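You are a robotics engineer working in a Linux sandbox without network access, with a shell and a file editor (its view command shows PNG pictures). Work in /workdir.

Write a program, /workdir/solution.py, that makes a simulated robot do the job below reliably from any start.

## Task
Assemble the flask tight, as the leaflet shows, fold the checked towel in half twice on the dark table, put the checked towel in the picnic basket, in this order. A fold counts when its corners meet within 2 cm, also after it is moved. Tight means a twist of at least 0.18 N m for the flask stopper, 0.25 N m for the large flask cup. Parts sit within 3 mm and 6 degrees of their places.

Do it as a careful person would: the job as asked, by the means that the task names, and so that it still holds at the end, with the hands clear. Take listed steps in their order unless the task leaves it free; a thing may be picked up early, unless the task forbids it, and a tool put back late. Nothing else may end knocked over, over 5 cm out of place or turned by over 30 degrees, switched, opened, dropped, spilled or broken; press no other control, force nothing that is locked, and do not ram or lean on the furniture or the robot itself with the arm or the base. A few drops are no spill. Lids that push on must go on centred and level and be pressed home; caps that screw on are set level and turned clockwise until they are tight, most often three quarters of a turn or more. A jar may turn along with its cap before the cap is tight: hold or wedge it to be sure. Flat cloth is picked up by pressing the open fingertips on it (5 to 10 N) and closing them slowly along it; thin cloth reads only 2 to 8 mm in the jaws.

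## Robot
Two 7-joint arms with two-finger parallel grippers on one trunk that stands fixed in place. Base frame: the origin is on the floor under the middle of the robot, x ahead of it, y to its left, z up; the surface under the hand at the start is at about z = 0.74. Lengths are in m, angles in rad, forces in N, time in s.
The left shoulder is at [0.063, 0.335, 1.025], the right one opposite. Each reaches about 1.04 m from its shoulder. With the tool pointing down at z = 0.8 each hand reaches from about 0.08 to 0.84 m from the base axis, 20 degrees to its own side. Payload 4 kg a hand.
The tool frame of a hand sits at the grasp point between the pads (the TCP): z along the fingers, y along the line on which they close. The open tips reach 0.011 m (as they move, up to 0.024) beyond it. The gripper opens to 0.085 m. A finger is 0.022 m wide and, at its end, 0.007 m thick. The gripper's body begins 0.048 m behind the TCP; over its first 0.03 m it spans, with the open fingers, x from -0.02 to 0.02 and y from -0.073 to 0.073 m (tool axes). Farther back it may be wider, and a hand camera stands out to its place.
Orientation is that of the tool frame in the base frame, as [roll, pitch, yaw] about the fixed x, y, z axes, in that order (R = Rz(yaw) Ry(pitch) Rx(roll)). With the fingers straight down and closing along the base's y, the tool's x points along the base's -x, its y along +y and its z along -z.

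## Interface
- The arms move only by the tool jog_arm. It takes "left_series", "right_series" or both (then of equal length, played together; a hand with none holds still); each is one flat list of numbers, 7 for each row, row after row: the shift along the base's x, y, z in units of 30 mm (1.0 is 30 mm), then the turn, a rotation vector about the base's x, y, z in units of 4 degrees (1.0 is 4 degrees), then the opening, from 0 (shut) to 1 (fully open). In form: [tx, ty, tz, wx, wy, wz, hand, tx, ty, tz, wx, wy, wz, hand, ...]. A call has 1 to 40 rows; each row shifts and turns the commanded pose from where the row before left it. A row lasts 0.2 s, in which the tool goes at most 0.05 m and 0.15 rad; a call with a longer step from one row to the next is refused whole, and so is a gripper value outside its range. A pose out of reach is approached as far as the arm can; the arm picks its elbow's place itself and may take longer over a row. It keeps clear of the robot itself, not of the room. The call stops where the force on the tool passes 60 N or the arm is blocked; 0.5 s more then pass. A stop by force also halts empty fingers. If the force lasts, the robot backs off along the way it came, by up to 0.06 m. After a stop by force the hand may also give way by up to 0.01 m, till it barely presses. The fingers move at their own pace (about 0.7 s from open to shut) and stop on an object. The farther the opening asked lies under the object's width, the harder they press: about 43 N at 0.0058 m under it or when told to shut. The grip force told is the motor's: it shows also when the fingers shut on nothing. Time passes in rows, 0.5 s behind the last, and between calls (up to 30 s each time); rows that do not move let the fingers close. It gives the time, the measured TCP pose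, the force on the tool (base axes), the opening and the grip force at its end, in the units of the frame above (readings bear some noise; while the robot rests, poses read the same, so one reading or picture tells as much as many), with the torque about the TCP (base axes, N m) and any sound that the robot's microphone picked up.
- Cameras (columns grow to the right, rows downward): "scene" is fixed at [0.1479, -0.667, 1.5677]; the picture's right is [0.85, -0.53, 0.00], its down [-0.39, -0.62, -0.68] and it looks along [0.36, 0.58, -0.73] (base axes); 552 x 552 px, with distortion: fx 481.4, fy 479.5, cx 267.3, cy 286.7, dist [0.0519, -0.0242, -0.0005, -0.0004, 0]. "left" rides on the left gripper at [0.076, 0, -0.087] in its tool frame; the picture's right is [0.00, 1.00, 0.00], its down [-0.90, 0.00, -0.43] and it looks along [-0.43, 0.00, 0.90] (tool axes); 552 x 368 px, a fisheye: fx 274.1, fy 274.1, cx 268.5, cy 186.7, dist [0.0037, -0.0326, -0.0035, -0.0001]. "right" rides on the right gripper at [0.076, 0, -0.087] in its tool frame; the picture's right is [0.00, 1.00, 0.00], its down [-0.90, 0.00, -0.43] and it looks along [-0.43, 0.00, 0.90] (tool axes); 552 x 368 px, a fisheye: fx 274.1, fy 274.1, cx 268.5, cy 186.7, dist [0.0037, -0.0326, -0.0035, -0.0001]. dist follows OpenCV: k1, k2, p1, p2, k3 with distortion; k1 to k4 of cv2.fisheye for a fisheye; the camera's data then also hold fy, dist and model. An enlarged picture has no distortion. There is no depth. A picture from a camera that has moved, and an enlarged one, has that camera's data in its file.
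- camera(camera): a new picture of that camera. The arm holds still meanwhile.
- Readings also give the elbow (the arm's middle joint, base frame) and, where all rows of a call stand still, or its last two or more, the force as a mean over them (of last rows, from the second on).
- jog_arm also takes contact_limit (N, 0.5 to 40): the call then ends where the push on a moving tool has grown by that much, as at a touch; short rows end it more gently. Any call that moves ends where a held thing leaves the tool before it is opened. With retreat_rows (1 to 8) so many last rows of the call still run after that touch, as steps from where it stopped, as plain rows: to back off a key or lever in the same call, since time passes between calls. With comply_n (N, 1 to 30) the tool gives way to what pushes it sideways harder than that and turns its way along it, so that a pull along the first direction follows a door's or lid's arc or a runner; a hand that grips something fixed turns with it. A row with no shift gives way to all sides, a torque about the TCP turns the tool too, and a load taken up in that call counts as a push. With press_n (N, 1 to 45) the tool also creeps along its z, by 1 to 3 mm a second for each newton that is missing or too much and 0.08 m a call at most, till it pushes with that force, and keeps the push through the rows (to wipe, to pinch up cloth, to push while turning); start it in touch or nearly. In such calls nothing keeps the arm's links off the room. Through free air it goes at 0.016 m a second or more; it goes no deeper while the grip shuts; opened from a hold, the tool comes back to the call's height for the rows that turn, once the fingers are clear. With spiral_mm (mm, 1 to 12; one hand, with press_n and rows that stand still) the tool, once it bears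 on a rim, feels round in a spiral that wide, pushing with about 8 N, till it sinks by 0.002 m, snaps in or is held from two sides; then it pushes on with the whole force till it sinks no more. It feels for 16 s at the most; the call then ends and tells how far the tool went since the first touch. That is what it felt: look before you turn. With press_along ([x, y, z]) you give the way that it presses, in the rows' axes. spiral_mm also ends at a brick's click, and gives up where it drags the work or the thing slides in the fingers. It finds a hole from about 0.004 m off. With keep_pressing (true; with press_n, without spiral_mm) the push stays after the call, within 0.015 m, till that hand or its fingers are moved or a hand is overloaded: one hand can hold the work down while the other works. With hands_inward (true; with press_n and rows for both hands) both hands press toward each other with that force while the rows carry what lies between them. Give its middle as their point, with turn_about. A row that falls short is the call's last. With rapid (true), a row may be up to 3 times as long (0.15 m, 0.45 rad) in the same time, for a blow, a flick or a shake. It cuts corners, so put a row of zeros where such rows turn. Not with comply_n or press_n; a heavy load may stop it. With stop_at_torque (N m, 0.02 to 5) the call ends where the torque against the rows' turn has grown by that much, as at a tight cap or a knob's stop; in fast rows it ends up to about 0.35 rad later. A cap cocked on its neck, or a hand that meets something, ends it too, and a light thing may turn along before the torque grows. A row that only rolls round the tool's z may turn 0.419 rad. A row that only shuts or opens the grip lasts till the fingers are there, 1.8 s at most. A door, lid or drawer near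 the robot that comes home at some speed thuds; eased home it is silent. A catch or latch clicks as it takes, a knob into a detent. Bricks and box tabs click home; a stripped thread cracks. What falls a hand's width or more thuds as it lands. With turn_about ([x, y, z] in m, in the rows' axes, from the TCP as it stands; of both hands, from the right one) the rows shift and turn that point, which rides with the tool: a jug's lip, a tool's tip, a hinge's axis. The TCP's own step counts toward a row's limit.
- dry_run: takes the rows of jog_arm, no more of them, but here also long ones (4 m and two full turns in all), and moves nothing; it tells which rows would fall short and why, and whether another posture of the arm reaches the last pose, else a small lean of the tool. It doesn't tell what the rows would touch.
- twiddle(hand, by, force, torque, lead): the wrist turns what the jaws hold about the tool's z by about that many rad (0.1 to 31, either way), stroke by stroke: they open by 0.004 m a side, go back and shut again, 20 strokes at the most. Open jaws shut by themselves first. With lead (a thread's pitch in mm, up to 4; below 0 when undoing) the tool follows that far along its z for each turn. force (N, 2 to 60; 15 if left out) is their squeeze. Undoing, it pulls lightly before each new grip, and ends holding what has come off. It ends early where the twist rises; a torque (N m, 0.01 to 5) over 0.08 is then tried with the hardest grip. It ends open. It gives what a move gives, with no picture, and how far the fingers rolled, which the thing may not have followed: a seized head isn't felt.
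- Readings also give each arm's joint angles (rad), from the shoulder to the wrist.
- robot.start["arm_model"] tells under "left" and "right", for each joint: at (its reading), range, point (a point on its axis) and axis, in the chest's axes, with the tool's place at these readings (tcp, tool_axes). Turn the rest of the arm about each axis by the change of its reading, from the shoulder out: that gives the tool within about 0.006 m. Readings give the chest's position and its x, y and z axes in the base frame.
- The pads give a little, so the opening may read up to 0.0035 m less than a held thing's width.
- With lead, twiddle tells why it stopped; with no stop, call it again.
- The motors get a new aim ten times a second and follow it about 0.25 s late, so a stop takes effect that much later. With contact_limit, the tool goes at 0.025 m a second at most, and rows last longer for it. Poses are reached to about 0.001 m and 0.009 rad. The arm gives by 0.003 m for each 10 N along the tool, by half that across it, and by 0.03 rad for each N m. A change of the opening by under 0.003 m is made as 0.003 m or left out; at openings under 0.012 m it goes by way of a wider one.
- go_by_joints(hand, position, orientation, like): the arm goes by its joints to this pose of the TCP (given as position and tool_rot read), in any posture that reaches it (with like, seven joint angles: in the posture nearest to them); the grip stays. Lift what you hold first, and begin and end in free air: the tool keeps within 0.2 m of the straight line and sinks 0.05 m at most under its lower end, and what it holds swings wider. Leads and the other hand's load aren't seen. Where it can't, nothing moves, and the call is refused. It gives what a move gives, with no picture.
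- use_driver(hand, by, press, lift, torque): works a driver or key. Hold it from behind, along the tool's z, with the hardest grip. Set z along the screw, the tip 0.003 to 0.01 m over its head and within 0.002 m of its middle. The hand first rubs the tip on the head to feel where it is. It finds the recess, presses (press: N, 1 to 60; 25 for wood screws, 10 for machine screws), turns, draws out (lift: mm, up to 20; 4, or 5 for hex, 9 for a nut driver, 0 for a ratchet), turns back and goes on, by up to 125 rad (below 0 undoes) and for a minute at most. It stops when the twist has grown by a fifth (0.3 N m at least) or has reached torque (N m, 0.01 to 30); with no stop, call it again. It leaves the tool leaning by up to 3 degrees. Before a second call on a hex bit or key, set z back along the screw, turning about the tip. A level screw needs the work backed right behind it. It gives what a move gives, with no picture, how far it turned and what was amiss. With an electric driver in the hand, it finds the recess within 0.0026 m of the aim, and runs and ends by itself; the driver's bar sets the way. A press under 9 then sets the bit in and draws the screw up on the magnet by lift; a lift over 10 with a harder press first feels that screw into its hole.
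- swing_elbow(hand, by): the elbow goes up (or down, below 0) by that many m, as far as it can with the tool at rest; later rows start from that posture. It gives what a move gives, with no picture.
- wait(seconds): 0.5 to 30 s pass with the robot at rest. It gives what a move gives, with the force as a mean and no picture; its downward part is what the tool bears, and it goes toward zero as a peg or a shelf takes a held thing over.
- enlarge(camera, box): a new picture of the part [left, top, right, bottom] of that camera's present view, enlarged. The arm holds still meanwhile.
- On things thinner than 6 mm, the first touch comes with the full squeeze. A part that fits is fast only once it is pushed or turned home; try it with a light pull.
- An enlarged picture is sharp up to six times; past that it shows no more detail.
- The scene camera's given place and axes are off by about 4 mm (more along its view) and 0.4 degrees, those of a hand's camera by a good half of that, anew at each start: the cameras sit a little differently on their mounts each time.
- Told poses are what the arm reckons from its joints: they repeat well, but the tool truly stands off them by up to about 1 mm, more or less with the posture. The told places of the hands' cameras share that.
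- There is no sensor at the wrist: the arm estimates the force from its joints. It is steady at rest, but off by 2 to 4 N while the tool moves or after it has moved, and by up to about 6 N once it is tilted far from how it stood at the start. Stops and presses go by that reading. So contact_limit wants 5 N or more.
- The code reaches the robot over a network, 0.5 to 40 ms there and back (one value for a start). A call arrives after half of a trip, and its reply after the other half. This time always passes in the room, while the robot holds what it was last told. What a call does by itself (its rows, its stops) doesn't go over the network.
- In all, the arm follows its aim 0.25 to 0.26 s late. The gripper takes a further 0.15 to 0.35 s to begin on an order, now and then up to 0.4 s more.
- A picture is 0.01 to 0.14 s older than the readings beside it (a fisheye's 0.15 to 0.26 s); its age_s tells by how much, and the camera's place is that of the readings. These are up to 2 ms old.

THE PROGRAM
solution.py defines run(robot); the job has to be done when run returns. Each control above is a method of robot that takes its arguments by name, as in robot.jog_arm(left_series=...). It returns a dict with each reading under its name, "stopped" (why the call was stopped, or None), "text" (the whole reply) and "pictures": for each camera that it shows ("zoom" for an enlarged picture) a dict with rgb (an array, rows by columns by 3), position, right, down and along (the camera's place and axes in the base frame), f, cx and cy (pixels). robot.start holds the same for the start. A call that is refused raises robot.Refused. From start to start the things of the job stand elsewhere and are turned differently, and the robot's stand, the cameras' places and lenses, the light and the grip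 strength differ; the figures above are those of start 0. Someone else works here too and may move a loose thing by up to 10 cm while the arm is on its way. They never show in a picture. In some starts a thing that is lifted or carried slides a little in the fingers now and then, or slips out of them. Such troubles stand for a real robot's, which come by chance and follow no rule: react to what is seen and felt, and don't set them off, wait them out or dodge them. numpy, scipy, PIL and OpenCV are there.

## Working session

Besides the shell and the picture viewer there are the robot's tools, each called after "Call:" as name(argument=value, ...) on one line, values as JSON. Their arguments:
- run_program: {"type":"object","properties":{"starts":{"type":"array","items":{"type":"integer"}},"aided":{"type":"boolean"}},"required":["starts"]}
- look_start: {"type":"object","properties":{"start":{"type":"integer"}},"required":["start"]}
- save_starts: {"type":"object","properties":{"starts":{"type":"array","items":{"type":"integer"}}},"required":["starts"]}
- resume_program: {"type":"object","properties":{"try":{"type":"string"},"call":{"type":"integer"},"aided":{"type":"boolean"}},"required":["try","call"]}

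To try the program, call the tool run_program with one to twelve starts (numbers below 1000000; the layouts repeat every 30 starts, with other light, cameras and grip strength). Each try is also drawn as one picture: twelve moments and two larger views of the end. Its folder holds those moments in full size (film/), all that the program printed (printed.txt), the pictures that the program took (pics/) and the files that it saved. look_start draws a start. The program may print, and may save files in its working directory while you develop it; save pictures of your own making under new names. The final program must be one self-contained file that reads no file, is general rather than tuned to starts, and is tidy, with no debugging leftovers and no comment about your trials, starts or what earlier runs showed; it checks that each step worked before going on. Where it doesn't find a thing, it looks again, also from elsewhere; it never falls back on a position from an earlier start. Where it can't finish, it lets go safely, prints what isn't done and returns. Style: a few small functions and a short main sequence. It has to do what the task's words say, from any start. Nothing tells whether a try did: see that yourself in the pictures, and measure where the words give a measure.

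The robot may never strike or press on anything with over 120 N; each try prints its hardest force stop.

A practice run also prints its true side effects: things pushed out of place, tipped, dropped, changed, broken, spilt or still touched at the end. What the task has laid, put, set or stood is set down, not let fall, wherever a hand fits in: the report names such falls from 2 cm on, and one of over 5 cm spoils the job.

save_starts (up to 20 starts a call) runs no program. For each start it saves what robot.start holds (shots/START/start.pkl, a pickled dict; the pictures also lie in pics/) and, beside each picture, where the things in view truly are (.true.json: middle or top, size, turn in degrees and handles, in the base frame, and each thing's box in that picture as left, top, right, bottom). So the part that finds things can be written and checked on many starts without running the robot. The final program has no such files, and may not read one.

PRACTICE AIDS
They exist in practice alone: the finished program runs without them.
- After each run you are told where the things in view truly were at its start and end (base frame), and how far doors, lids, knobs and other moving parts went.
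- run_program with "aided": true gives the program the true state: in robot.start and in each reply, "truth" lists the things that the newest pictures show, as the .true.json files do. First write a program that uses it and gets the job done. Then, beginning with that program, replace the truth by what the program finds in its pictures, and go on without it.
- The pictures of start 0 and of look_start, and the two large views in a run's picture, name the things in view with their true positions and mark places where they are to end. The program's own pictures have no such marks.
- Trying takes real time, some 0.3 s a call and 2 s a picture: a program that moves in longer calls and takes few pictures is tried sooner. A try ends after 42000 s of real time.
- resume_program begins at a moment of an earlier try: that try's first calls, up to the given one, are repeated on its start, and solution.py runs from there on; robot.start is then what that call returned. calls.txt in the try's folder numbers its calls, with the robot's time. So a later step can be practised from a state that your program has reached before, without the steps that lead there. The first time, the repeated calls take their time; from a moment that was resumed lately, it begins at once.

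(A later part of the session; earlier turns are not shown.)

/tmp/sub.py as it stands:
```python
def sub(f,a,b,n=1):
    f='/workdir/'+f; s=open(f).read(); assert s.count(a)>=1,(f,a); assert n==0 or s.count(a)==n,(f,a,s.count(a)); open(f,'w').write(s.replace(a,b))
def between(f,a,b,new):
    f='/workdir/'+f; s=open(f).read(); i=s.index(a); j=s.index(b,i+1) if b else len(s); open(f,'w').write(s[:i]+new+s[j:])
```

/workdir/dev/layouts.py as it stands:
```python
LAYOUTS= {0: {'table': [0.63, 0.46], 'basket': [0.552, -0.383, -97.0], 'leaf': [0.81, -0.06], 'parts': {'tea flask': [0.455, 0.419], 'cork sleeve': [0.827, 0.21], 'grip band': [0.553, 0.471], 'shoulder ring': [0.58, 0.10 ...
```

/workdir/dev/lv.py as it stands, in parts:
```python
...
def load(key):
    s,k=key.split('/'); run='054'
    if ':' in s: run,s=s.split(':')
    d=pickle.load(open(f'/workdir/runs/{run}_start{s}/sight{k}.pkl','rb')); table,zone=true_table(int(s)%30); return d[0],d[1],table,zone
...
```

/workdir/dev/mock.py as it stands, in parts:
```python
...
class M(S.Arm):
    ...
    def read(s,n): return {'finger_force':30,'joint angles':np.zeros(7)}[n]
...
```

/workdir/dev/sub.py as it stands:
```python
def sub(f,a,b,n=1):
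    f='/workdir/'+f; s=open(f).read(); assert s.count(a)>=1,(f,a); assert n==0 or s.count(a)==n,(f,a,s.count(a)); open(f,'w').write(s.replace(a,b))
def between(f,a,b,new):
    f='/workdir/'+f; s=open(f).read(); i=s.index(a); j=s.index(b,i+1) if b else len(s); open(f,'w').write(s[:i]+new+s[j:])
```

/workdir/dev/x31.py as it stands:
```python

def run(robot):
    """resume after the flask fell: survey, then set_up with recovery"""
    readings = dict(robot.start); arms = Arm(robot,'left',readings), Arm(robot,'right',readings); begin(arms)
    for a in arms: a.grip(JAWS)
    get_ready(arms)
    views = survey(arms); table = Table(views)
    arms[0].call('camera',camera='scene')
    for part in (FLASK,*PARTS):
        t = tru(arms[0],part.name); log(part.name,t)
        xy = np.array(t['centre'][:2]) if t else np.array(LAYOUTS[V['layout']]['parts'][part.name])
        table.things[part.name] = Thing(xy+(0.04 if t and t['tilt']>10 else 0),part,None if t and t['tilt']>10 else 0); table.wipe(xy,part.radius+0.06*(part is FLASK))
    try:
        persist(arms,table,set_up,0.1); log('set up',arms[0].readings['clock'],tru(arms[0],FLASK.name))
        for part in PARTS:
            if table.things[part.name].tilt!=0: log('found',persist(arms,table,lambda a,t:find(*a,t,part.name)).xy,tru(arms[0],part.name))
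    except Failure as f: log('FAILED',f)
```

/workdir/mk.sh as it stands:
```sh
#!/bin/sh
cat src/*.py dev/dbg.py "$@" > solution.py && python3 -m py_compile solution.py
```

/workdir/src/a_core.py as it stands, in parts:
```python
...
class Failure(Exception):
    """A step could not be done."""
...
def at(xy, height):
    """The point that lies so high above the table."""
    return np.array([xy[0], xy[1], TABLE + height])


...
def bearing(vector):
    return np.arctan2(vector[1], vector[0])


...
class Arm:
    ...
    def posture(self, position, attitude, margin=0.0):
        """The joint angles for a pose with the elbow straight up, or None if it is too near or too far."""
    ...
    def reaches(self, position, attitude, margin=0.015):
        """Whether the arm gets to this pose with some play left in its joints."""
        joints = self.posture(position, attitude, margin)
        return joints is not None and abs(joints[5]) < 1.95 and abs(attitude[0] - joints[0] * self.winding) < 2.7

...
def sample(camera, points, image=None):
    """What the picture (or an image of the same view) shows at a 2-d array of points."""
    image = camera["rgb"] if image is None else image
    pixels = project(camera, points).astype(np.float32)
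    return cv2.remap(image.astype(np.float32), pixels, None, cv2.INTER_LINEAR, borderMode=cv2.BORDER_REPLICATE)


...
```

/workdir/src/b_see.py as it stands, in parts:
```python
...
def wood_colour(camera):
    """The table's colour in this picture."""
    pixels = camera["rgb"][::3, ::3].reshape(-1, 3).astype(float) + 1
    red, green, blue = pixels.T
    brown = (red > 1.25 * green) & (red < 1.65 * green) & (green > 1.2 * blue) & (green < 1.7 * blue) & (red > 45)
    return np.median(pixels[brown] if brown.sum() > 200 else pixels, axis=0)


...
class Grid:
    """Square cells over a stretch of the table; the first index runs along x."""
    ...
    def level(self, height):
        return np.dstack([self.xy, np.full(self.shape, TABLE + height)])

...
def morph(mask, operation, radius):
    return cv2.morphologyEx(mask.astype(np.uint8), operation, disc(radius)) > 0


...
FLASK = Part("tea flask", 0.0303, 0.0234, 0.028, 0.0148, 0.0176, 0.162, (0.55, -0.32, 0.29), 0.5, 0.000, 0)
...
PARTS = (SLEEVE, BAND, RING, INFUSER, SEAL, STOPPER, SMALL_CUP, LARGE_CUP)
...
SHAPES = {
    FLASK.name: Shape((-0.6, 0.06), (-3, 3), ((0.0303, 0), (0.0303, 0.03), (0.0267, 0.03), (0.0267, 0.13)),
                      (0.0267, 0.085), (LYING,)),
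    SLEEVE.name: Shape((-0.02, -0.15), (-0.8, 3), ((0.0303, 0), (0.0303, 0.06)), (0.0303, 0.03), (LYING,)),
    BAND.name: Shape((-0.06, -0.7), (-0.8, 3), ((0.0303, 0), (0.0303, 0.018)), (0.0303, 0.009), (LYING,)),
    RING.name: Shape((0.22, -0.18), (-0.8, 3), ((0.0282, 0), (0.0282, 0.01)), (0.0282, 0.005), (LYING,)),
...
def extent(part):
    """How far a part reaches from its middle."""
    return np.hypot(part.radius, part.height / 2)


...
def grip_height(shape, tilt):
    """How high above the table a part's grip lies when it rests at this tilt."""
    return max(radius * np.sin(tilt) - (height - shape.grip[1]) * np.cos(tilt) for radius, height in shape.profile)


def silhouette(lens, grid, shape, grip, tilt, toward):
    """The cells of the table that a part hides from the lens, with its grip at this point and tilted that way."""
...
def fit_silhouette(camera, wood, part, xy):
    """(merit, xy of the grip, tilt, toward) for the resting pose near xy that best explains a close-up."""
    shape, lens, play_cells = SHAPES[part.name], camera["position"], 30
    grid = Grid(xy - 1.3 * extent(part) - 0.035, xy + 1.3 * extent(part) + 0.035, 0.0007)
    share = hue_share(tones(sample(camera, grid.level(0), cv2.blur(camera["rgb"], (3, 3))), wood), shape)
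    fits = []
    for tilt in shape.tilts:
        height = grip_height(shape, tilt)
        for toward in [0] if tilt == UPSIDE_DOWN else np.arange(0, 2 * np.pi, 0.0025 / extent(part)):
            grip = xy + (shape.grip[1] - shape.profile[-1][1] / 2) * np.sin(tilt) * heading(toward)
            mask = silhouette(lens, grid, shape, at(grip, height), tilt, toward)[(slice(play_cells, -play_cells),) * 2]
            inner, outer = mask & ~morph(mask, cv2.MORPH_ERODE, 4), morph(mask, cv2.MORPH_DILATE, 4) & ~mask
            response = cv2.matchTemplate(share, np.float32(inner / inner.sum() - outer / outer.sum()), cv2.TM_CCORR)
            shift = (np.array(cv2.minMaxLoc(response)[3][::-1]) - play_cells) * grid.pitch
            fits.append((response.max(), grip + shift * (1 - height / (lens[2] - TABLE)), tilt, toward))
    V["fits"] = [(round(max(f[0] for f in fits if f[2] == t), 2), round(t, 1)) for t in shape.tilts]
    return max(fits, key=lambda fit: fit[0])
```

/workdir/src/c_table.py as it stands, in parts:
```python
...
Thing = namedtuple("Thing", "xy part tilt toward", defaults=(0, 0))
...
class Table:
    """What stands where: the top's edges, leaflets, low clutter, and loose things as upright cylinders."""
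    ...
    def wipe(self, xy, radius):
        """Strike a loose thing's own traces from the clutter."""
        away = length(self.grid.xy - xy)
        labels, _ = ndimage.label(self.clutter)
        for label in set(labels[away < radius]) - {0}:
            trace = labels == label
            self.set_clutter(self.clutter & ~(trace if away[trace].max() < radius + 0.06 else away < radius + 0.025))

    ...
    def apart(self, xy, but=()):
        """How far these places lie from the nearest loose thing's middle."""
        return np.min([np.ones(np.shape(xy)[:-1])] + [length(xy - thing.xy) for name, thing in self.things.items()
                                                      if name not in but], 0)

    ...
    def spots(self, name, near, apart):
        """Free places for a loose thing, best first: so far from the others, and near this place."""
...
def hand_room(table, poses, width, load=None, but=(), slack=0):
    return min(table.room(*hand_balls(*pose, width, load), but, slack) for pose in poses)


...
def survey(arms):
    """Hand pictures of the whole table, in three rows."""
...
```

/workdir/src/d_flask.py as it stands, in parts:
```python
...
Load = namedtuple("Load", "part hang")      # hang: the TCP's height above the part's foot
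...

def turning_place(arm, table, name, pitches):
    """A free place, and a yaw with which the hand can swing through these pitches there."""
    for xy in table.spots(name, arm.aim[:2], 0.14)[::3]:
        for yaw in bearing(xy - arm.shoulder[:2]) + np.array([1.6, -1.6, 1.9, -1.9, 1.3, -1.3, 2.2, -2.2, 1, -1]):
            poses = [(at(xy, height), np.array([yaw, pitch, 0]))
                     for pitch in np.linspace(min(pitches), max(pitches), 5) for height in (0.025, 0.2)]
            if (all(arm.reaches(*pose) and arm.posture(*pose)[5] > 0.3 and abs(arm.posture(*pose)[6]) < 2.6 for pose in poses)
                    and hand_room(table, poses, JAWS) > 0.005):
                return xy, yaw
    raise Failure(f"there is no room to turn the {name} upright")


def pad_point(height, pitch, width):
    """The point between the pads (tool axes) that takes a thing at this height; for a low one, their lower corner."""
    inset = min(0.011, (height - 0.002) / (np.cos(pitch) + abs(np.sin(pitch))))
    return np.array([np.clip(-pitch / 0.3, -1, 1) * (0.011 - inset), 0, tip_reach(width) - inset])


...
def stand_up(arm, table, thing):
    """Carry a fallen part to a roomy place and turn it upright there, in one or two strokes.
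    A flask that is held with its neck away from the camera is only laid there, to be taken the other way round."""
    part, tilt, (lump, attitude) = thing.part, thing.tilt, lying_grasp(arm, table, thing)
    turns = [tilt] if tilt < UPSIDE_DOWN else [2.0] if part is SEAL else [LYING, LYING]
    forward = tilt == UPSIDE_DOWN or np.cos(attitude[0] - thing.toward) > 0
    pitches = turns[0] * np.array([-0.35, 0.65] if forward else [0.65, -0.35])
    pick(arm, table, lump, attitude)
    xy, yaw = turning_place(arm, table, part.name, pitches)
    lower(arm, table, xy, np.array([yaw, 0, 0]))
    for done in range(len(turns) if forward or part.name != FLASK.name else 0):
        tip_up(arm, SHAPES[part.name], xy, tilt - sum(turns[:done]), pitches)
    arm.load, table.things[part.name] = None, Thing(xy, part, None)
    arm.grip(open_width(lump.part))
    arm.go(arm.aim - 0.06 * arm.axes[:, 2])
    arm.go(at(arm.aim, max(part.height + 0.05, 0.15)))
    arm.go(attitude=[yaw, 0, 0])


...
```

```bash
cd /workdir && python3 - <<'E'
import sys,json,pickle,time,numpy as np,cv2; sys.path.insert(0,'/workdir'); import solution as S
from PIL import Image
ims=[]
for f,xy,tw in (('075_start61/pics/087_zoom',(0.325,0.2),3.27),('075_start89/pics/080_zoom',(0.505,0.09),4.97)):
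    c=json.load(open('runs/'+f+'.json')); c={k:np.array(v) if isinstance(v,list) else v for k,v in c.items()}; c['rgb']=np.array(Image.open('runs/'+f+'.png'))[...,:3]
    print({k:v for k,v in c.items() if k!='rgb'})
    views=pickle.load(open('runs/'+f.split('/')[0]+'/survey.pkl','rb')); wood=np.median([S.wood_colour(v) for v in views[::2]],0); xy=np.array(xy)
    m,p,t,w=S.fit_silhouette(c,wood,S.FLASK,xy); sh=S.SHAPES[S.FLASK.name]
    g=S.Grid(xy-0.15,xy+0.15,0.0005); im=S.sample(c,g.level(0)).astype(np.uint8)
    k=S.silhouette(c['position'],g,sh,S.at(p,S.grip_height(sh,t)),t,w); im[k&~S.morph(k,cv2.MORPH_ERODE,1)]=(255,0,0); ims.append(im)
Image.fromarray(np.hstack(ims)).save('/tmp/m.png')
E
```

```text
{'position': array([0.3648, 0.1985, 1.0887]), 'right': array([-0.4357, -0.9001, -0.0047]), 'down': array([-0.8134,  0.3915,  0.4303]), 'along': array([-0.3855,  0.1913, -0.9027]), 'f': 596.6, 'cx': 274.2, 'cy': 565.5, 'age_s': 0.238}
{'position': array([0.506 , 0.1146, 1.0889]), 'right': array([-0.4346, -0.9006, -0.0002]), 'down': array([-0.8129,  0.3923,  0.4305]), 'along': array([-0.3877,  0.1873, -0.9025]), 'f': 596.6, 'cx': 274.2, 'cy': 565.5, 'age_s': 0.245}Traceback (most recent call last):
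  File "<stdin>", line 11, in <module>
    return _nx.concatenate(arrs, 1, dtype=dtype, casting=casting)
           ~~~~~~~~~~~~~~~^^^^^^^^^^^^^^^^^^^^^^^^^^^^^^^^^^^^^^^
ValueError: all the input array dimensions except for the concatenation axis must match exactly, but along dimension 0, the array at index 0 has size 600 and the array at index 1 has size 601
```

View /tmp/m.png

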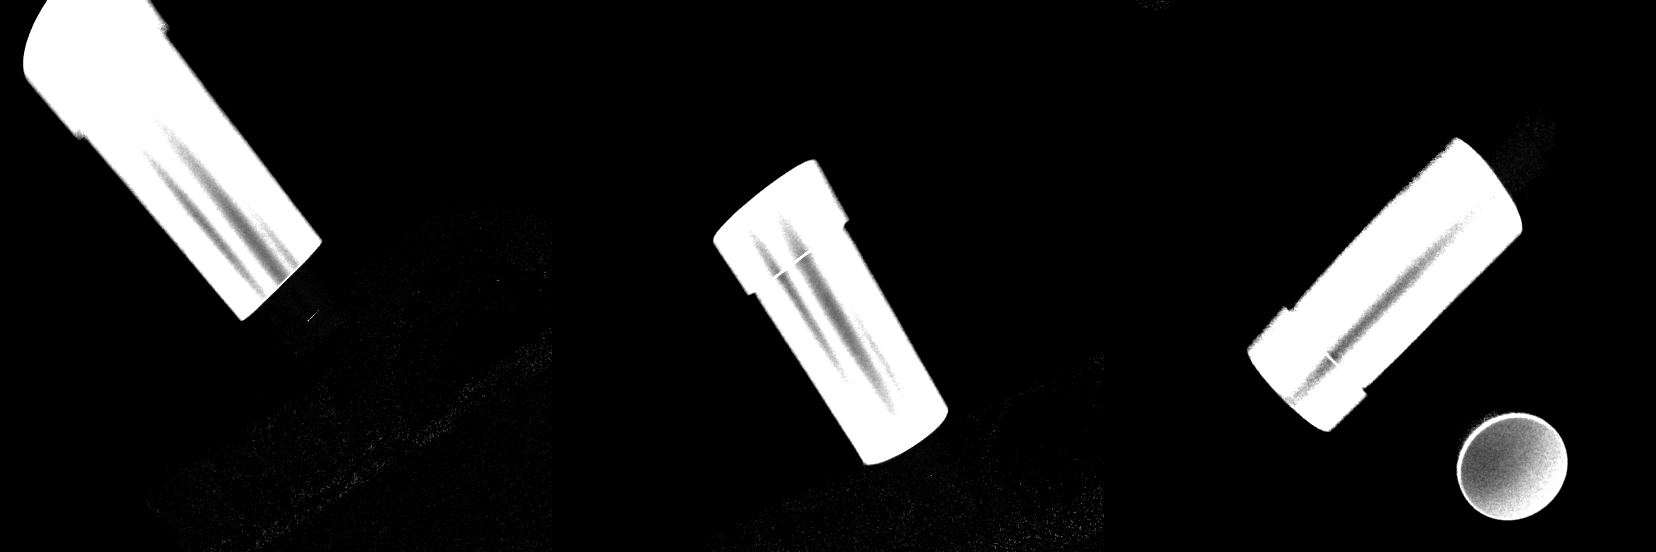

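```bash
cd /workdir && cat > /tmp/fs.py <<'E'
import sys,json,pickle,time,numpy as np,cv2; sys.path.insert(0,'/workdir'); import solution as S
from PIL import Image
ims=[]
for f,xy,tw in (('075_start61/pics/087_zoom',(0.325,0.2),3.27),('075_start89/pics/080_zoom',(0.505,0.09),4.97)):
    c=json.load(open('runs/'+f+'.json')); c={k:np.array(v) if isinstance(v,list) else v for k,v in c.items()}; c['rgb']=np.array(Image.open('runs/'+f+'.png'))[...,:3]
    views=pickle.load(open('runs/'+f.split('/')[0]+'/survey.pkl','rb')); wood=np.median([S.wood_colour(v) for v in views[::2]],0); xy=np.array(xy)
    m,p,t,w=S.fit_silhouette(c,wood,S.FLASK,xy); sh=S.SHAPES[S.FLASK.name]; print(m,p,w)
    g=S.Grid(xy-0.12,xy+0.12,0.0005); im=S.sample(c,g.level(0)).astype(np.uint8)
    k=S.silhouette(c['position'],g,sh,S.at(p,S.grip_height(sh,t)),t,w); im[k&~S.morph(k,cv2.MORPH_ERODE,1)]=(255,0,0); ims.append(im[:480,:480])
Image.fromarray(np.hstack(ims)).save('/tmp/m.png')
E
python3 /tmp/fs.py
```

```text
0.46978804 [0.3243 0.1994] 3.2665858198599556
0.28928843 [0.5092 0.0904] 5.058871844915861
```

View /tmp/m.png

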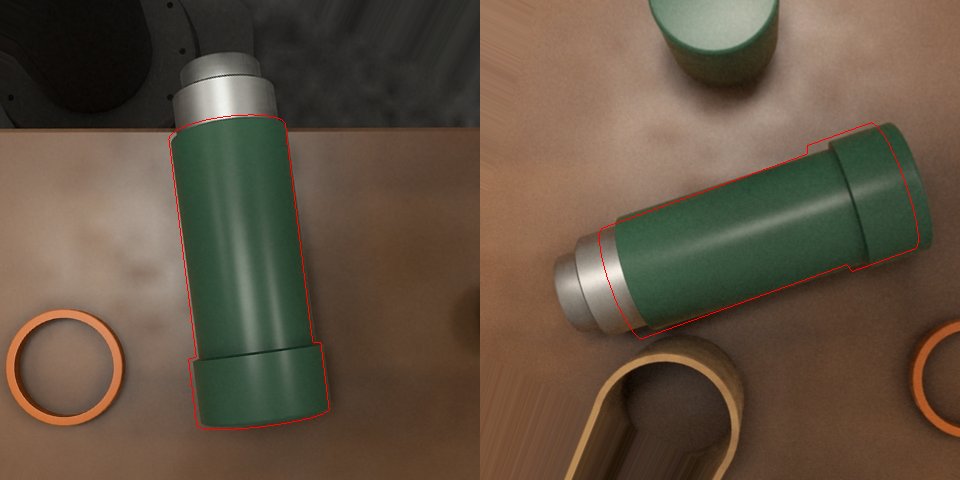

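```bash
cd /workdir && python3 - <<'E'
exec(open('/workdir/dev/sub.py').read())
sub('src/b_see.py','((0.0303, 0), (0.0303, 0.03), (0.0267, 0.03), (0.0267, 0.13))','((0.0295, 0), (0.0295, 0.03), (0.026, 0.03), (0.026, 0.13))')
sub('src/b_see.py','shape, lens, play_cells = SHAPES[part.name], camera["position"], 30','shape, lens, play_cells = SHAPES[part.name], camera["position"], max(30, int(700 * extent(part)))')
E
./mk.sh dev/layouts.py dev/cloth.py dev/x31.py; python3 /tmp/fs.py
```

```text
0.6706181 [0.325  0.2007] 3.2665858198599556
0.6944972 [0.5055 0.0986] 5.029964005802055
```

Call:
resume_program(try="075_start89", call=56, aided=true)

```text
start 89: the program ran to its end; ended at 286 s after 133 calls; force stops 0; side effects: none; picture: runs/076_start89/film.png
truly, at the start (base frame, m): tea flask middle [0.539, -0.053, 0.821], turned -166.0 degrees; cork sleeve middle [0.582, 0.069, 0.77], turned -106.0 degrees; grip band middle [0.282, 0.222, 0.749], turned 81.0 degrees; shoulder ring middle [0.572, 0.21, 0.745], turned -8.0 degrees; leaf infuser middle [0.48, 0.101, 0.765], turned 62.0 degrees; stopper seal middle [0.489, -0.178, 0.746], turned 41.0 degrees; small flask cup middle [0.339, -0.15, 0.764], turned 10.0 degrees; flask stopper middle [0.653, 0.144, 0.751], turned -77.0 degrees; large flask cup middle [0.403, 0.09, 0.771], turned 106.0 degrees; checked towel middle [0.39, -0.349, 0.763], its own corners [[0.41, -0.282, 0.741], [0.461, -0.457, 0.741], [0.375, -0.369, 0.815], [0.358, -0.236, 0.741]], 26% lying open; dark table top [0.48, 0.21, 0.74], turned -90.0 degrees; picnic basket top [0.426, -0.602, 0.745], turned -90.0 degrees; flask leaflet middle [0.664, -0.315, 0.883], turned -90.0 degrees; picnic basket middle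 [0.426, -0.602, 0.767], turned -90.0 degrees
truly, at the end (base frame, m): tea flask middle [0.446, 0.295, 0.821], turned 42.0 degrees; cork sleeve middle [0.582, 0.069, 0.77], turned -106.0 degrees; grip band middle [0.282, 0.222, 0.749], turned 81.0 degrees; shoulder ring middle [0.572, 0.21, 0.745], turned -8.0 degrees; leaf infuser middle [0.483, -0.067, 0.765], turned -2.0 degrees; stopper seal middle [0.489, -0.178, 0.746], turned 41.0 degrees; small flask cup middle [0.339, -0.15, 0.764], turned 10.0 degrees; flask stopper middle [0.653, 0.144, 0.751], turned -77.0 degrees; large flask cup middle [0.403, 0.09, 0.771], turned 106.0 degrees; checked towel middle [0.39, -0.349, 0.763], its own corners [[0.41, -0.282, 0.741], [0.461, -0.457, 0.741], [0.375, -0.369, 0.815], [0.358, -0.236, 0.741]], 26% lying open; dark table top [0.48, 0.21, 0.74], turned -90.0 degrees; picnic basket top [0.426, -0.602, 0.745], turned -90.0 degrees; flask leaflet middle [0.664, -0.315, 0.883], turned -90.0 degrees; picnic basket middle [0.426, -0.602, 0.767], turned -90.0 degrees; red airlock middle [0.53, 0.343, 0.778], turned -90.0 degrees; yellow vented lid middle [0.315, 0.39, 0.75], turned -90.0 degrees
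```

```bash
cd /workdir && grep -v "^ *>" runs/076_start89/log.txt | cut -c1-200 | tail -32
```

```text
layout 29 [0.48, 0.21]
tea flask {'centre': [0.505, 0.099, 0.769], 'yaw': -163.0, 'tilt': 92, 'foot_top_z': [0.73, 0.807]}
cork sleeve {'centre': [0.582, 0.069, 0.77], 'yaw': -106.0, 'tilt': 0, 'foot_top_z': [0.74, 0.8]}
grip band {'centre': [0.282, 0.222, 0.749], 'yaw': 81.0, 'tilt': 0, 'foot_top_z': [0.74, 0.758]}
shoulder ring {'centre': [0.572, 0.21, 0.745], 'yaw': -8.0, 'tilt': 0, 'foot_top_z': [0.74, 0.75]}
leaf infuser {'centre': [0.454, -0.095, 0.756], 'yaw': -19.0, 'tilt': 84, 'foot_top_z': [0.73, 0.782]}
stopper seal {'centre': [0.489, -0.178, 0.746], 'yaw': 41.0, 'tilt': 0, 'foot_top_z': [0.74, 0.752]}
flask stopper {'centre': [0.653, 0.144, 0.751], 'yaw': -77.0, 'tilt': 0, 'foot_top_z': [0.74, 0.763]}
small flask cup {'centre': [0.339, -0.15, 0.764], 'yaw': 10.0, 'tilt': 0, 'foot_top_z': [0.74, 0.788]}
large flask cup {'centre': [0.403, 0.09, 0.771], 'yaw': 106.0, 'tilt': 0, 'foot_top_z': [0.74, 0.802]}
examine tea flask 0.6869 [0.5064 0.0966] 1.5708 5.03 [(np.float32(0.69), 1.6)] {'centre': [0.505, 0.099, 0.769], 'yaw': -163.0, 'tilt': 92, 'foot_top_z': [0.73, 0.807]}
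measure tea flask 0.162 [0.0014 0.0065] c 0.0826 u 0.7692 r 0 true (array([-6.6, 22.5]), 92)
  picked tea flask l t 153.3 [0.5067 0.097  0.7786] [-1.25  0.    0.  ] F [-0.9, 1.7, 2.9] T [-0.19, -0.07, 0.16] op 0.053 33.4
  regripped l t 168.3 [0.6419 0.3296 0.7775] [ 1.29 -0.55  0.  ] F [-1.7, 1.0, -1.2] T [-0.05, -0.17, 0.19] op 0.0534 33.3
  tipped l t 175.1 [0.6382 0.3169 0.8279] [1.29 1.02 0.  ] F [2.4, -0.6, 1.7] T [-0.29, -0.04, -0.15] op 0.0534 33.6
examine tea flask 0.1028 [0.6859 0.2736] 1.5708 5.319 [(np.float32(0.1), 1.6)] {'centre': [0.64, 0.323, 0.821], 'yaw': 0.0, 'tilt': 0, 'foot_top_z': [0.74, 0.902]}
measure tea flask 0.162 [0.0009 0.0007] c 1.3547 u 0.1143 r 0 true (array([-1.1,  1.7]), 0)
  picked tea flask l t 207.7 [0.6394 0.3241 0.8953] [-0.9  0.   0. ] F [-0.5, 1.3, -0.8] T [-0.14, -0.17, -0.15] op 0.0468 34.0
set up 214.8 {'centre': [0.446, 0.295, 0.821], 'yaw': 42.0, 'tilt': 0, 'foot_top_z': [0.74, 0.902]}
examine leaf infuser 0.2134 [0.3954 0.0924] 3.1416 0 [(np.float32(0.21), 1.5), (np.float32(0.21), 3.1)] {'centre': [0.454, -0.095, 0.756], 'yaw': -19.0, 'tilt': 84, 'foot_top_z': [0.73, 0.782]}
measure leaf infuser 0.05 [-0.0088  0.0002] c 0.0475 u 0.5688 r 0.0637 true (array([-85.8, 201.2]), 84)
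examine leaf infuser 0.3767 [ 0.4556 -0.1129] 1.4708 4.4405 [(np.float32(0.38), 1.5), (np.float32(0.24), 3.1)] {'centre': [0.454, -0.095, 0.756], 'yaw': -19.0, 'tilt': 84, 'foot_top_z': [0.73, 0.782]}
measure leaf infuser 0.05 [-0.0033  0.0014] c 0.1337 u 0.5609 r 0.2002 true (array([-15.3,   2.4]), 84)
  picked leaf infuser r t 246.3 [ 0.4556 -0.1129  0.7707] [-1.84  0.    0.  ] F [0.9, -2.3, -0.4] T [0.37, -0.01, -0.06] op 0.0347 33.7
  regripped r t 256.7 [ 0.4915 -0.0708  0.7692] [-1.35 -0.51  0.  ] F [0.3, 0.5, 0.2] T [-0.01, -0.15, 0.02] op 0.0343 33.7
  tipped r t 262.6 [ 0.488  -0.0561  0.792 ] [-1.35  0.96  0.  ] F [-0.4, -1.3, 1.3] T [0.47, 0.06, 0.06] op 0.0343 33.8
examine leaf infuser 0.3052 [ 0.4845 -0.0609] 3.1416 0 [(np.float32(0.26), 1.5), (np.float32(0.31), 3.1)] {'centre': [0.483, -0.067, 0.765], 'yaw': -2.0, 'tilt': 0, 'foot_top_z': [0.74, 0.79]}
measure leaf infuser 0.05 [-0.0005 -0.0047] c 1.3384 u 0.1281 r 0.0175 true (array([1. , 1.4]), 0)
found [ 0.484  -0.0656] {'centre': [0.483, -0.067, 0.765], 'yaw': -2.0, 'tilt': 0, 'foot_top_z': [0.74, 0.79]}
```

Call:
resume_program(try="075_start61", call=55, aided=true)

```text
start 61: the program ran to its end; ended at 146 s after 64 calls; force stops 0; side effects: flask body is still touched; picture: runs/077_start61/film.png
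truly, at the start (base frame, m): tea flask middle [0.44, 0.211, 0.821], turned 138.0 degrees; cork sleeve middle [0.559, 0.097, 0.77], turned 79.0 degrees; grip band middle [0.665, 0.183, 0.749], turned 174.0 degrees; shoulder ring middle [0.39, 0.114, 0.745], turned 108.0 degrees; leaf infuser middle [0.386, -0.065, 0.765], turned -173.0 degrees; stopper seal middle [0.5, -0.141, 0.746], turned 47.0 degrees; small flask cup middle [0.373, -0.194, 0.764], turned -40.0 degrees; flask stopper middle [0.64, -0.054, 0.751], turned 54.0 degrees; large flask cup middle [0.544, -0.048, 0.771], turned 141.0 degrees; checked towel middle [0.413, -0.38, 0.762], its own corners [[0.421, -0.325, 0.741], [0.503, -0.482, 0.748], [0.432, -0.397, 0.789], [0.371, -0.274, 0.741]], 27% lying open; dark table top [0.53, 0.16, 0.74], turned -90.0 degrees; picnic basket top [0.5, -0.69, 0.745], turned -90.0 degrees; flask leaflet middle [0.714, -0.353, 0.883], turned -89.0 degrees; red airlock middle [0.58, 0.293, 0.778], turned -90.0 degrees; picnic basket middle [0.5, -0.69, 0.767], turned -90.0 degrees; blue airlock middle [0.58, 0.355, 0.778], turned -90.0 degrees
truly, at the end (base frame, m): tea flask middle [0.331, 0.201, 0.768], turned 95.0 degrees; cork sleeve middle [0.559, 0.097, 0.77], turned 79.0 degrees; grip band middle [0.665, 0.183, 0.749], turned 174.0 degrees; shoulder ring middle [0.39, 0.114, 0.745], turned 108.0 degrees; leaf infuser middle [0.386, -0.065, 0.765], turned -173.0 degrees; stopper seal middle [0.5, -0.141, 0.746], turned 47.0 degrees; small flask cup middle [0.373, -0.194, 0.764], turned -40.0 degrees; flask stopper middle [0.64, -0.054, 0.751], turned 54.0 degrees; large flask cup middle [0.544, -0.048, 0.771], turned 141.0 degrees; checked towel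 middle [0.413, -0.38, 0.762], its own corners [[0.421, -0.325, 0.741], [0.503, -0.482, 0.748], [0.432, -0.397, 0.789], [0.371, -0.274, 0.741]], 27% lying open; dark table top [0.53, 0.16, 0.74], turned -90.0 degrees; picnic basket top [0.5, -0.69, 0.745], turned -90.0 degrees; yellow vented lid middle [0.365, 0.34, 0.75], turned -90.0 degrees; airlock bell middle [0.46, 0.35, 0.755], turned -90.0 degrees; red vented lid middle [0.365, 0.415, 0.75], turned -90.0 degrees; airlock bell middle [0.46, 0.42, 0.755], turned -90.0 degrees
```

```bash
cd /workdir && cut -c1-220 runs/077_start61/log.txt | tail -14; cat runs/077_start61/printed.txt | tail
```

```text
layout 1 [0.53, 0.16]
tea flask {'centre': [0.331, 0.201, 0.769], 'yaw': 96.0, 'tilt': 92, 'foot_top_z': [0.724, 0.813]}
cork sleeve {'centre': [0.559, 0.097, 0.77], 'yaw': 79.0, 'tilt': 0, 'foot_top_z': [0.74, 0.8]}
grip band {'centre': [0.665, 0.183, 0.749], 'yaw': 174.0, 'tilt': 0, 'foot_top_z': [0.74, 0.758]}
shoulder ring {'centre': [0.39, 0.114, 0.745], 'yaw': 108.0, 'tilt': 0, 'foot_top_z': [0.74, 0.75]}
leaf infuser {'centre': [0.386, -0.065, 0.765], 'yaw': -173.0, 'tilt': 0, 'foot_top_z': [0.74, 0.79]}
stopper seal {'centre': [0.5, -0.141, 0.746], 'yaw': 47.0, 'tilt': 0, 'foot_top_z': [0.74, 0.752]}
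flask stopper {'centre': [0.64, -0.054, 0.751], 'yaw': 54.0, 'tilt': 0, 'foot_top_z': [0.74, 0.763]}
small flask cup {'centre': [0.373, -0.194, 0.764], 'yaw': -40.0, 'tilt': 0, 'foot_top_z': [0.74, 0.788]}
large flask cup {'centre': [0.544, -0.048, 0.771], 'yaw': 141.0, 'tilt': 0, 'foot_top_z': [0.74, 0.802]}
examine tea flask 0.6586 [0.3229 0.2001] 1.5708 3.2666 [(np.float32(0.66), 1.6)] {'centre': [0.331, 0.201, 0.769], 'yaw': 96.0, 'tilt': 92, 'foot_top_z': [0.724, 0.813]}
measure tea flask 0.162 [0.006  0.0026] c 0.0934 u 0.7218 r 0 true (array([19. ,  3.6]), 92)
  picked tea flask l t 146.0 [0.3222 0.2003 0.7793] [-3.02  0.    0.  ] F [0.2, -0.4, 2.7] T [-0.02, 0.26, 0.1] op 0.054 41.7
FAILED there is no room to turn the tea flask upright
```

```bash
cd /workdir && python3 - <<'E'
exec(open('/workdir/dev/sub.py').read())
between('src/d_flask.py','def turning_place(','def pad_point(','''def turning_place(arm, table, name, pitches, heights):
    """A free place, and a yaw with which the hand can swing from the first pitch and height to the second there."""
    stations = [(pitch, max(heights) + 0.04) for pitch in np.linspace(*pitches, 4)] + [*zip(pitches, heights)]
    for xy in table.spots(name, arm.aim[:2], 0.14)[::2]:
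        for yaw in bearing(xy - arm.shoulder[:2]) + np.outer([1.6, 1.9, 1.3, 2.2, 1, 0.6, 0.2], [1, -1]).ravel():
            poses = [(at(xy, height), np.array([yaw, pitch, 0])) for pitch, height in stations]
            if (all(arm.reaches(*pose) and arm.posture(*pose)[5] > 0.3 and abs(arm.posture(*pose)[6]) < 2.6 for pose in poses)
                    and hand_room(table, poses, 2 * arm.load.part.waist + 0.02) > 0.005):
                return xy, yaw
    raise Failure(f"there is no room to turn the {name} upright")


''')
sub('src/d_flask.py','xy, yaw = turning_place(arm, table, part.name, pitches)','xy, yaw = turning_place(arm, table, part.name, pitches, (0.025, max(0.025, part.height / 2)))')
E
./mk.sh dev/layouts.py dev/cloth.py; cat > dev/tables.py <<'E'
# builds Table objects from saved surveys; cached as plain dicts
import sys,glob,pickle,os,numpy as np; sys.path.insert(0,'/workdir'); import solution as S
for n in ('log','show','st'): setattr(S,n,lambda *a,**k:None)
def tables():
    seen=set()
    for f in sorted(glob.glob('/workdir/runs/0[5-9]*/survey.pkl'),reverse=True):
        s=int(f.split('start')[1].split('/')[0])%30
        if s in seen or '055_' in f: continue
        seen.add(s); c='/tmp/table%d.pkl'%s
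        if not os.path.exists(c):
            t=S.Table(pickle.load(open(f,'rb')))
            for p in (S.FLASK,*S.PARTS): xy=np.array(S.LAYOUTS[s]['parts'][p.name]); t.things[p.name]=S.Thing(xy,p); t.wipe(xy,p.radius)
            pickle.dump(t,open(c,'wb'))
        yield s,pickle.load(open(c,'rb'))
class M(S.Arm):
    def __init__(s,side):
        s.side=side; s.winding=-1 if side=='left' else 1; s.shoulder=np.array([0.06,-0.33*s.winding,1.025]); s.width=S.JAWS; s.load=None; s.aim=np.array([.5,.2,1])
E
cat > /tmp/tp.py <<'E'
exec(open('/workdir/dev/tables.py').read())
import time
for s,t in tables():
    out=[]; t0=time.time()
    for side in ('left','right'):
        a=M(side)
        for p,turn,sg in ((S.FLASK,1.57,1),(S.SLEEVE,1.57,1),(S.SLEEVE,1.57,-1),(S.SEAL,2,1),(S.LARGE_CUP,1.57,1)):
            keep=t.things.pop(p.name); a.load=S.Load(p,0)
            try: xy,yaw=S.turning_place(a,t,p.name,turn*np.array([-0.35,0.65])[::sg],(0.025,max(0.025,p.height/2))); out.append('%.0f'%(1000*t.apart(xy)))
            except S.Failure: out.append('--')
            t.things[p.name]=keep
    print(s,out,round(time.time()-t0))
E
python3 /tmp/tp.py
```

```text
29 ['142', '142', '142', '81', '140', '137', '115', '115', '--', '141'] 6
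27 ['115', '115', '115', '153', '115', '101', '--', '--', '--', '--'] 2
22 ['143', '118', '115', '137', '129', '143', '--', '--', '--', '--'] 5
21 ['140', '140', '140', '140', '145', '84', '92', '92', '--', '121'] 5
19 ['146', '89', '71', '--', '--', '110', '108', '108', '--', '102'] 10
17 ['144', '142', '142', '--', '142', '143', '131', '131', '--', '135'] 4
12 ['142', '119', '119', '--', '78', '85', '100', '100', '--', '121'] 8
10 ['138', '132', '132', '--', '132', '--', '--', '--', '--', '--'] 7
9 ['142', '84', '--', '--', '106', '126', '126', '126', '126', '115'] 7
5 ['113', '144', '144', '--', '142', '114', '--', '--', '--', '95'] 4
1 ['157', '146', '146', '--', '100', '145', '120', '90', '--', '123'] 6
0 ['142', '143', '143', '121', '142', '95', '76', '76', '--', '--'] 2
7 ['147', '135', '135', '--', '112', '147', '106', '94', '--', '121'] 4
25 ['142', '127', '127', '--', '119', '158', '108', '108', '92', '108'] 8
23 ['140', '--', '--', '--', '110', '145', '126', '126', '88', '125'] 10
20 ['143', '150', '150', '--', '132', '146', '142', '142', '142', '142'] 4
14 ['145', '115', '111', '--', '--', '110', '89', '89', '--', '84'] 7
13 ['301', '111', '111', '--', '126', '147', '--', '--', '--', '--'] 5
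11 ['135', '112', '112', '--', '143', '125', '106', '106', '--', '--'] 5
```

```bash
cd /workdir && python3 - <<'E'
exec(open('/workdir/dev/sub.py').read())
between('src/d_flask.py','def turning_place(','def pad_point(','''def turning_place(arm, table, name, pitches, heights):
    """A free place, and a yaw with which the hand can swing from the first pitch and height to the second there."""
    stations = [*zip(pitches, heights)] + [(pitch, max(heights) + 0.04) for pitch in np.linspace(*pitches, 4)]
    choices = []
    for xy in table.spots(name, arm.aim[:2], 0.14):
        for yaw in bearing(xy - arm.shoulder[:2]) + np.outer([1.6, 1.9, 1.3, 2.2, 1, 0.6, 0.2], [1, -1]).ravel():
            poses = [(at(xy, height), np.array([yaw, pitch, 0])) for pitch, height in stations]
            if all(arm.reaches(*pose) and arm.posture(*pose)[5] > 0.3 and abs(arm.posture(*pose)[6]) < 2.6 for pose in poses):
                choices.append((hand_room(table, poses, 2 * arm.load.part.waist + 0.02), xy, yaw))
                if choices[-1][0] > 0.005:
                    return xy, yaw
    room, *place = max(choices, key=lambda choice: choice[0], default=[-1])
    if room < -0.012:
        raise Failure(f"there is no room to turn the {name} upright")
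    return place


''')
E
./mk.sh dev/layouts.py dev/cloth.py; cat > /tmp/tp.py <<'E'
exec(open('/workdir/dev/tables.py').read())
import time
for s,t in tables():
    out=[]; t0=time.time(); things=dict(t.things)
    for side in ('left','right'):
        a=M(side)
        for p,turn,sg in ((S.FLASK,1.57,1),(S.SLEEVE,1.57,1),(S.INFUSER,1.57,-1),(S.SEAL,2,1),(S.LARGE_CUP,1.57,1)):
            t.things=dict(things); a.load=S.Load(p,0); t.things.pop(p.name)
            for q in (S.PARTS[:S.PARTS.index(p)] if p in S.PARTS else []): t.things.pop(q.name)
            try: xy,yaw=S.turning_place(a,t,p.name,turn*np.array([-0.35,0.65])[::sg],(0.025,max(0.025,p.height/2))); out.append('%.0f'%(1000*t.apart(xy)))
            except S.Failure: out.append('--')
    print(s,*out,'t',round(time.time()-t0))
E
python3 /tmp/tp.py
```

```text
29 140 142 154 117 229 131 131 146 153 237 t 3
27 115 115 140 140 307 101 84 142 142 350 t 1
22 143 119 142 137 167 143 84 84 -- 122 t 7
21 140 140 161 140 354 84 92 128 140 358 t 5
19 146 89 139 77 213 110 110 139 143 227 t 8
17 145 142 140 140 181 143 135 135 135 185 t 1
12 142 139 143 123 195 100 100 100 97 154 t 7
10 138 132 141 133 290 425 426 -- -- 819 t 9
9 142 126 193 126 264 126 126 142 142 305 t 5
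5 113 144 144 73 230 117 84 132 132 237 t 6
1 142 146 141 182 141 140 123 142 136 142 t 1
0 142 143 144 140 253 96 76 127 -- 245 t 2
7 147 137 142 153 148 147 121 146 140 141 t 1
25 142 124 150 188 146 150 108 111 106 177 t 4
23 140 110 185 208 145 145 126 159 141 159 t 4
20 143 150 144 104 148 145 142 144 136 144 t 6
14 145 115 123 120 142 118 89 148 151 149 t 5
13 301 145 141 138 199 147 -- -- -- -- t 3
11 135 112 127 142 154 125 111 111 -- 145 t 4
```

```bash
cd /workdir && ./mk.sh dev/layouts.py dev/cloth.py && grep -n "pickle" solution.py | cut -c1-120
```

```text
1175:    pickle.dump(views, open("survey.pkl", "wb"))
1919:        pickle.dump(views, open("survey2.pkl", "wb"))
1996:import time as _t, pickle
2077:    pickle.dump((views,c,V.get('layout'),tuple(zone)),open('sight%d.pkl'%N[0],'wb')); cv2.imwrite('sight%d.png'%N[0
```

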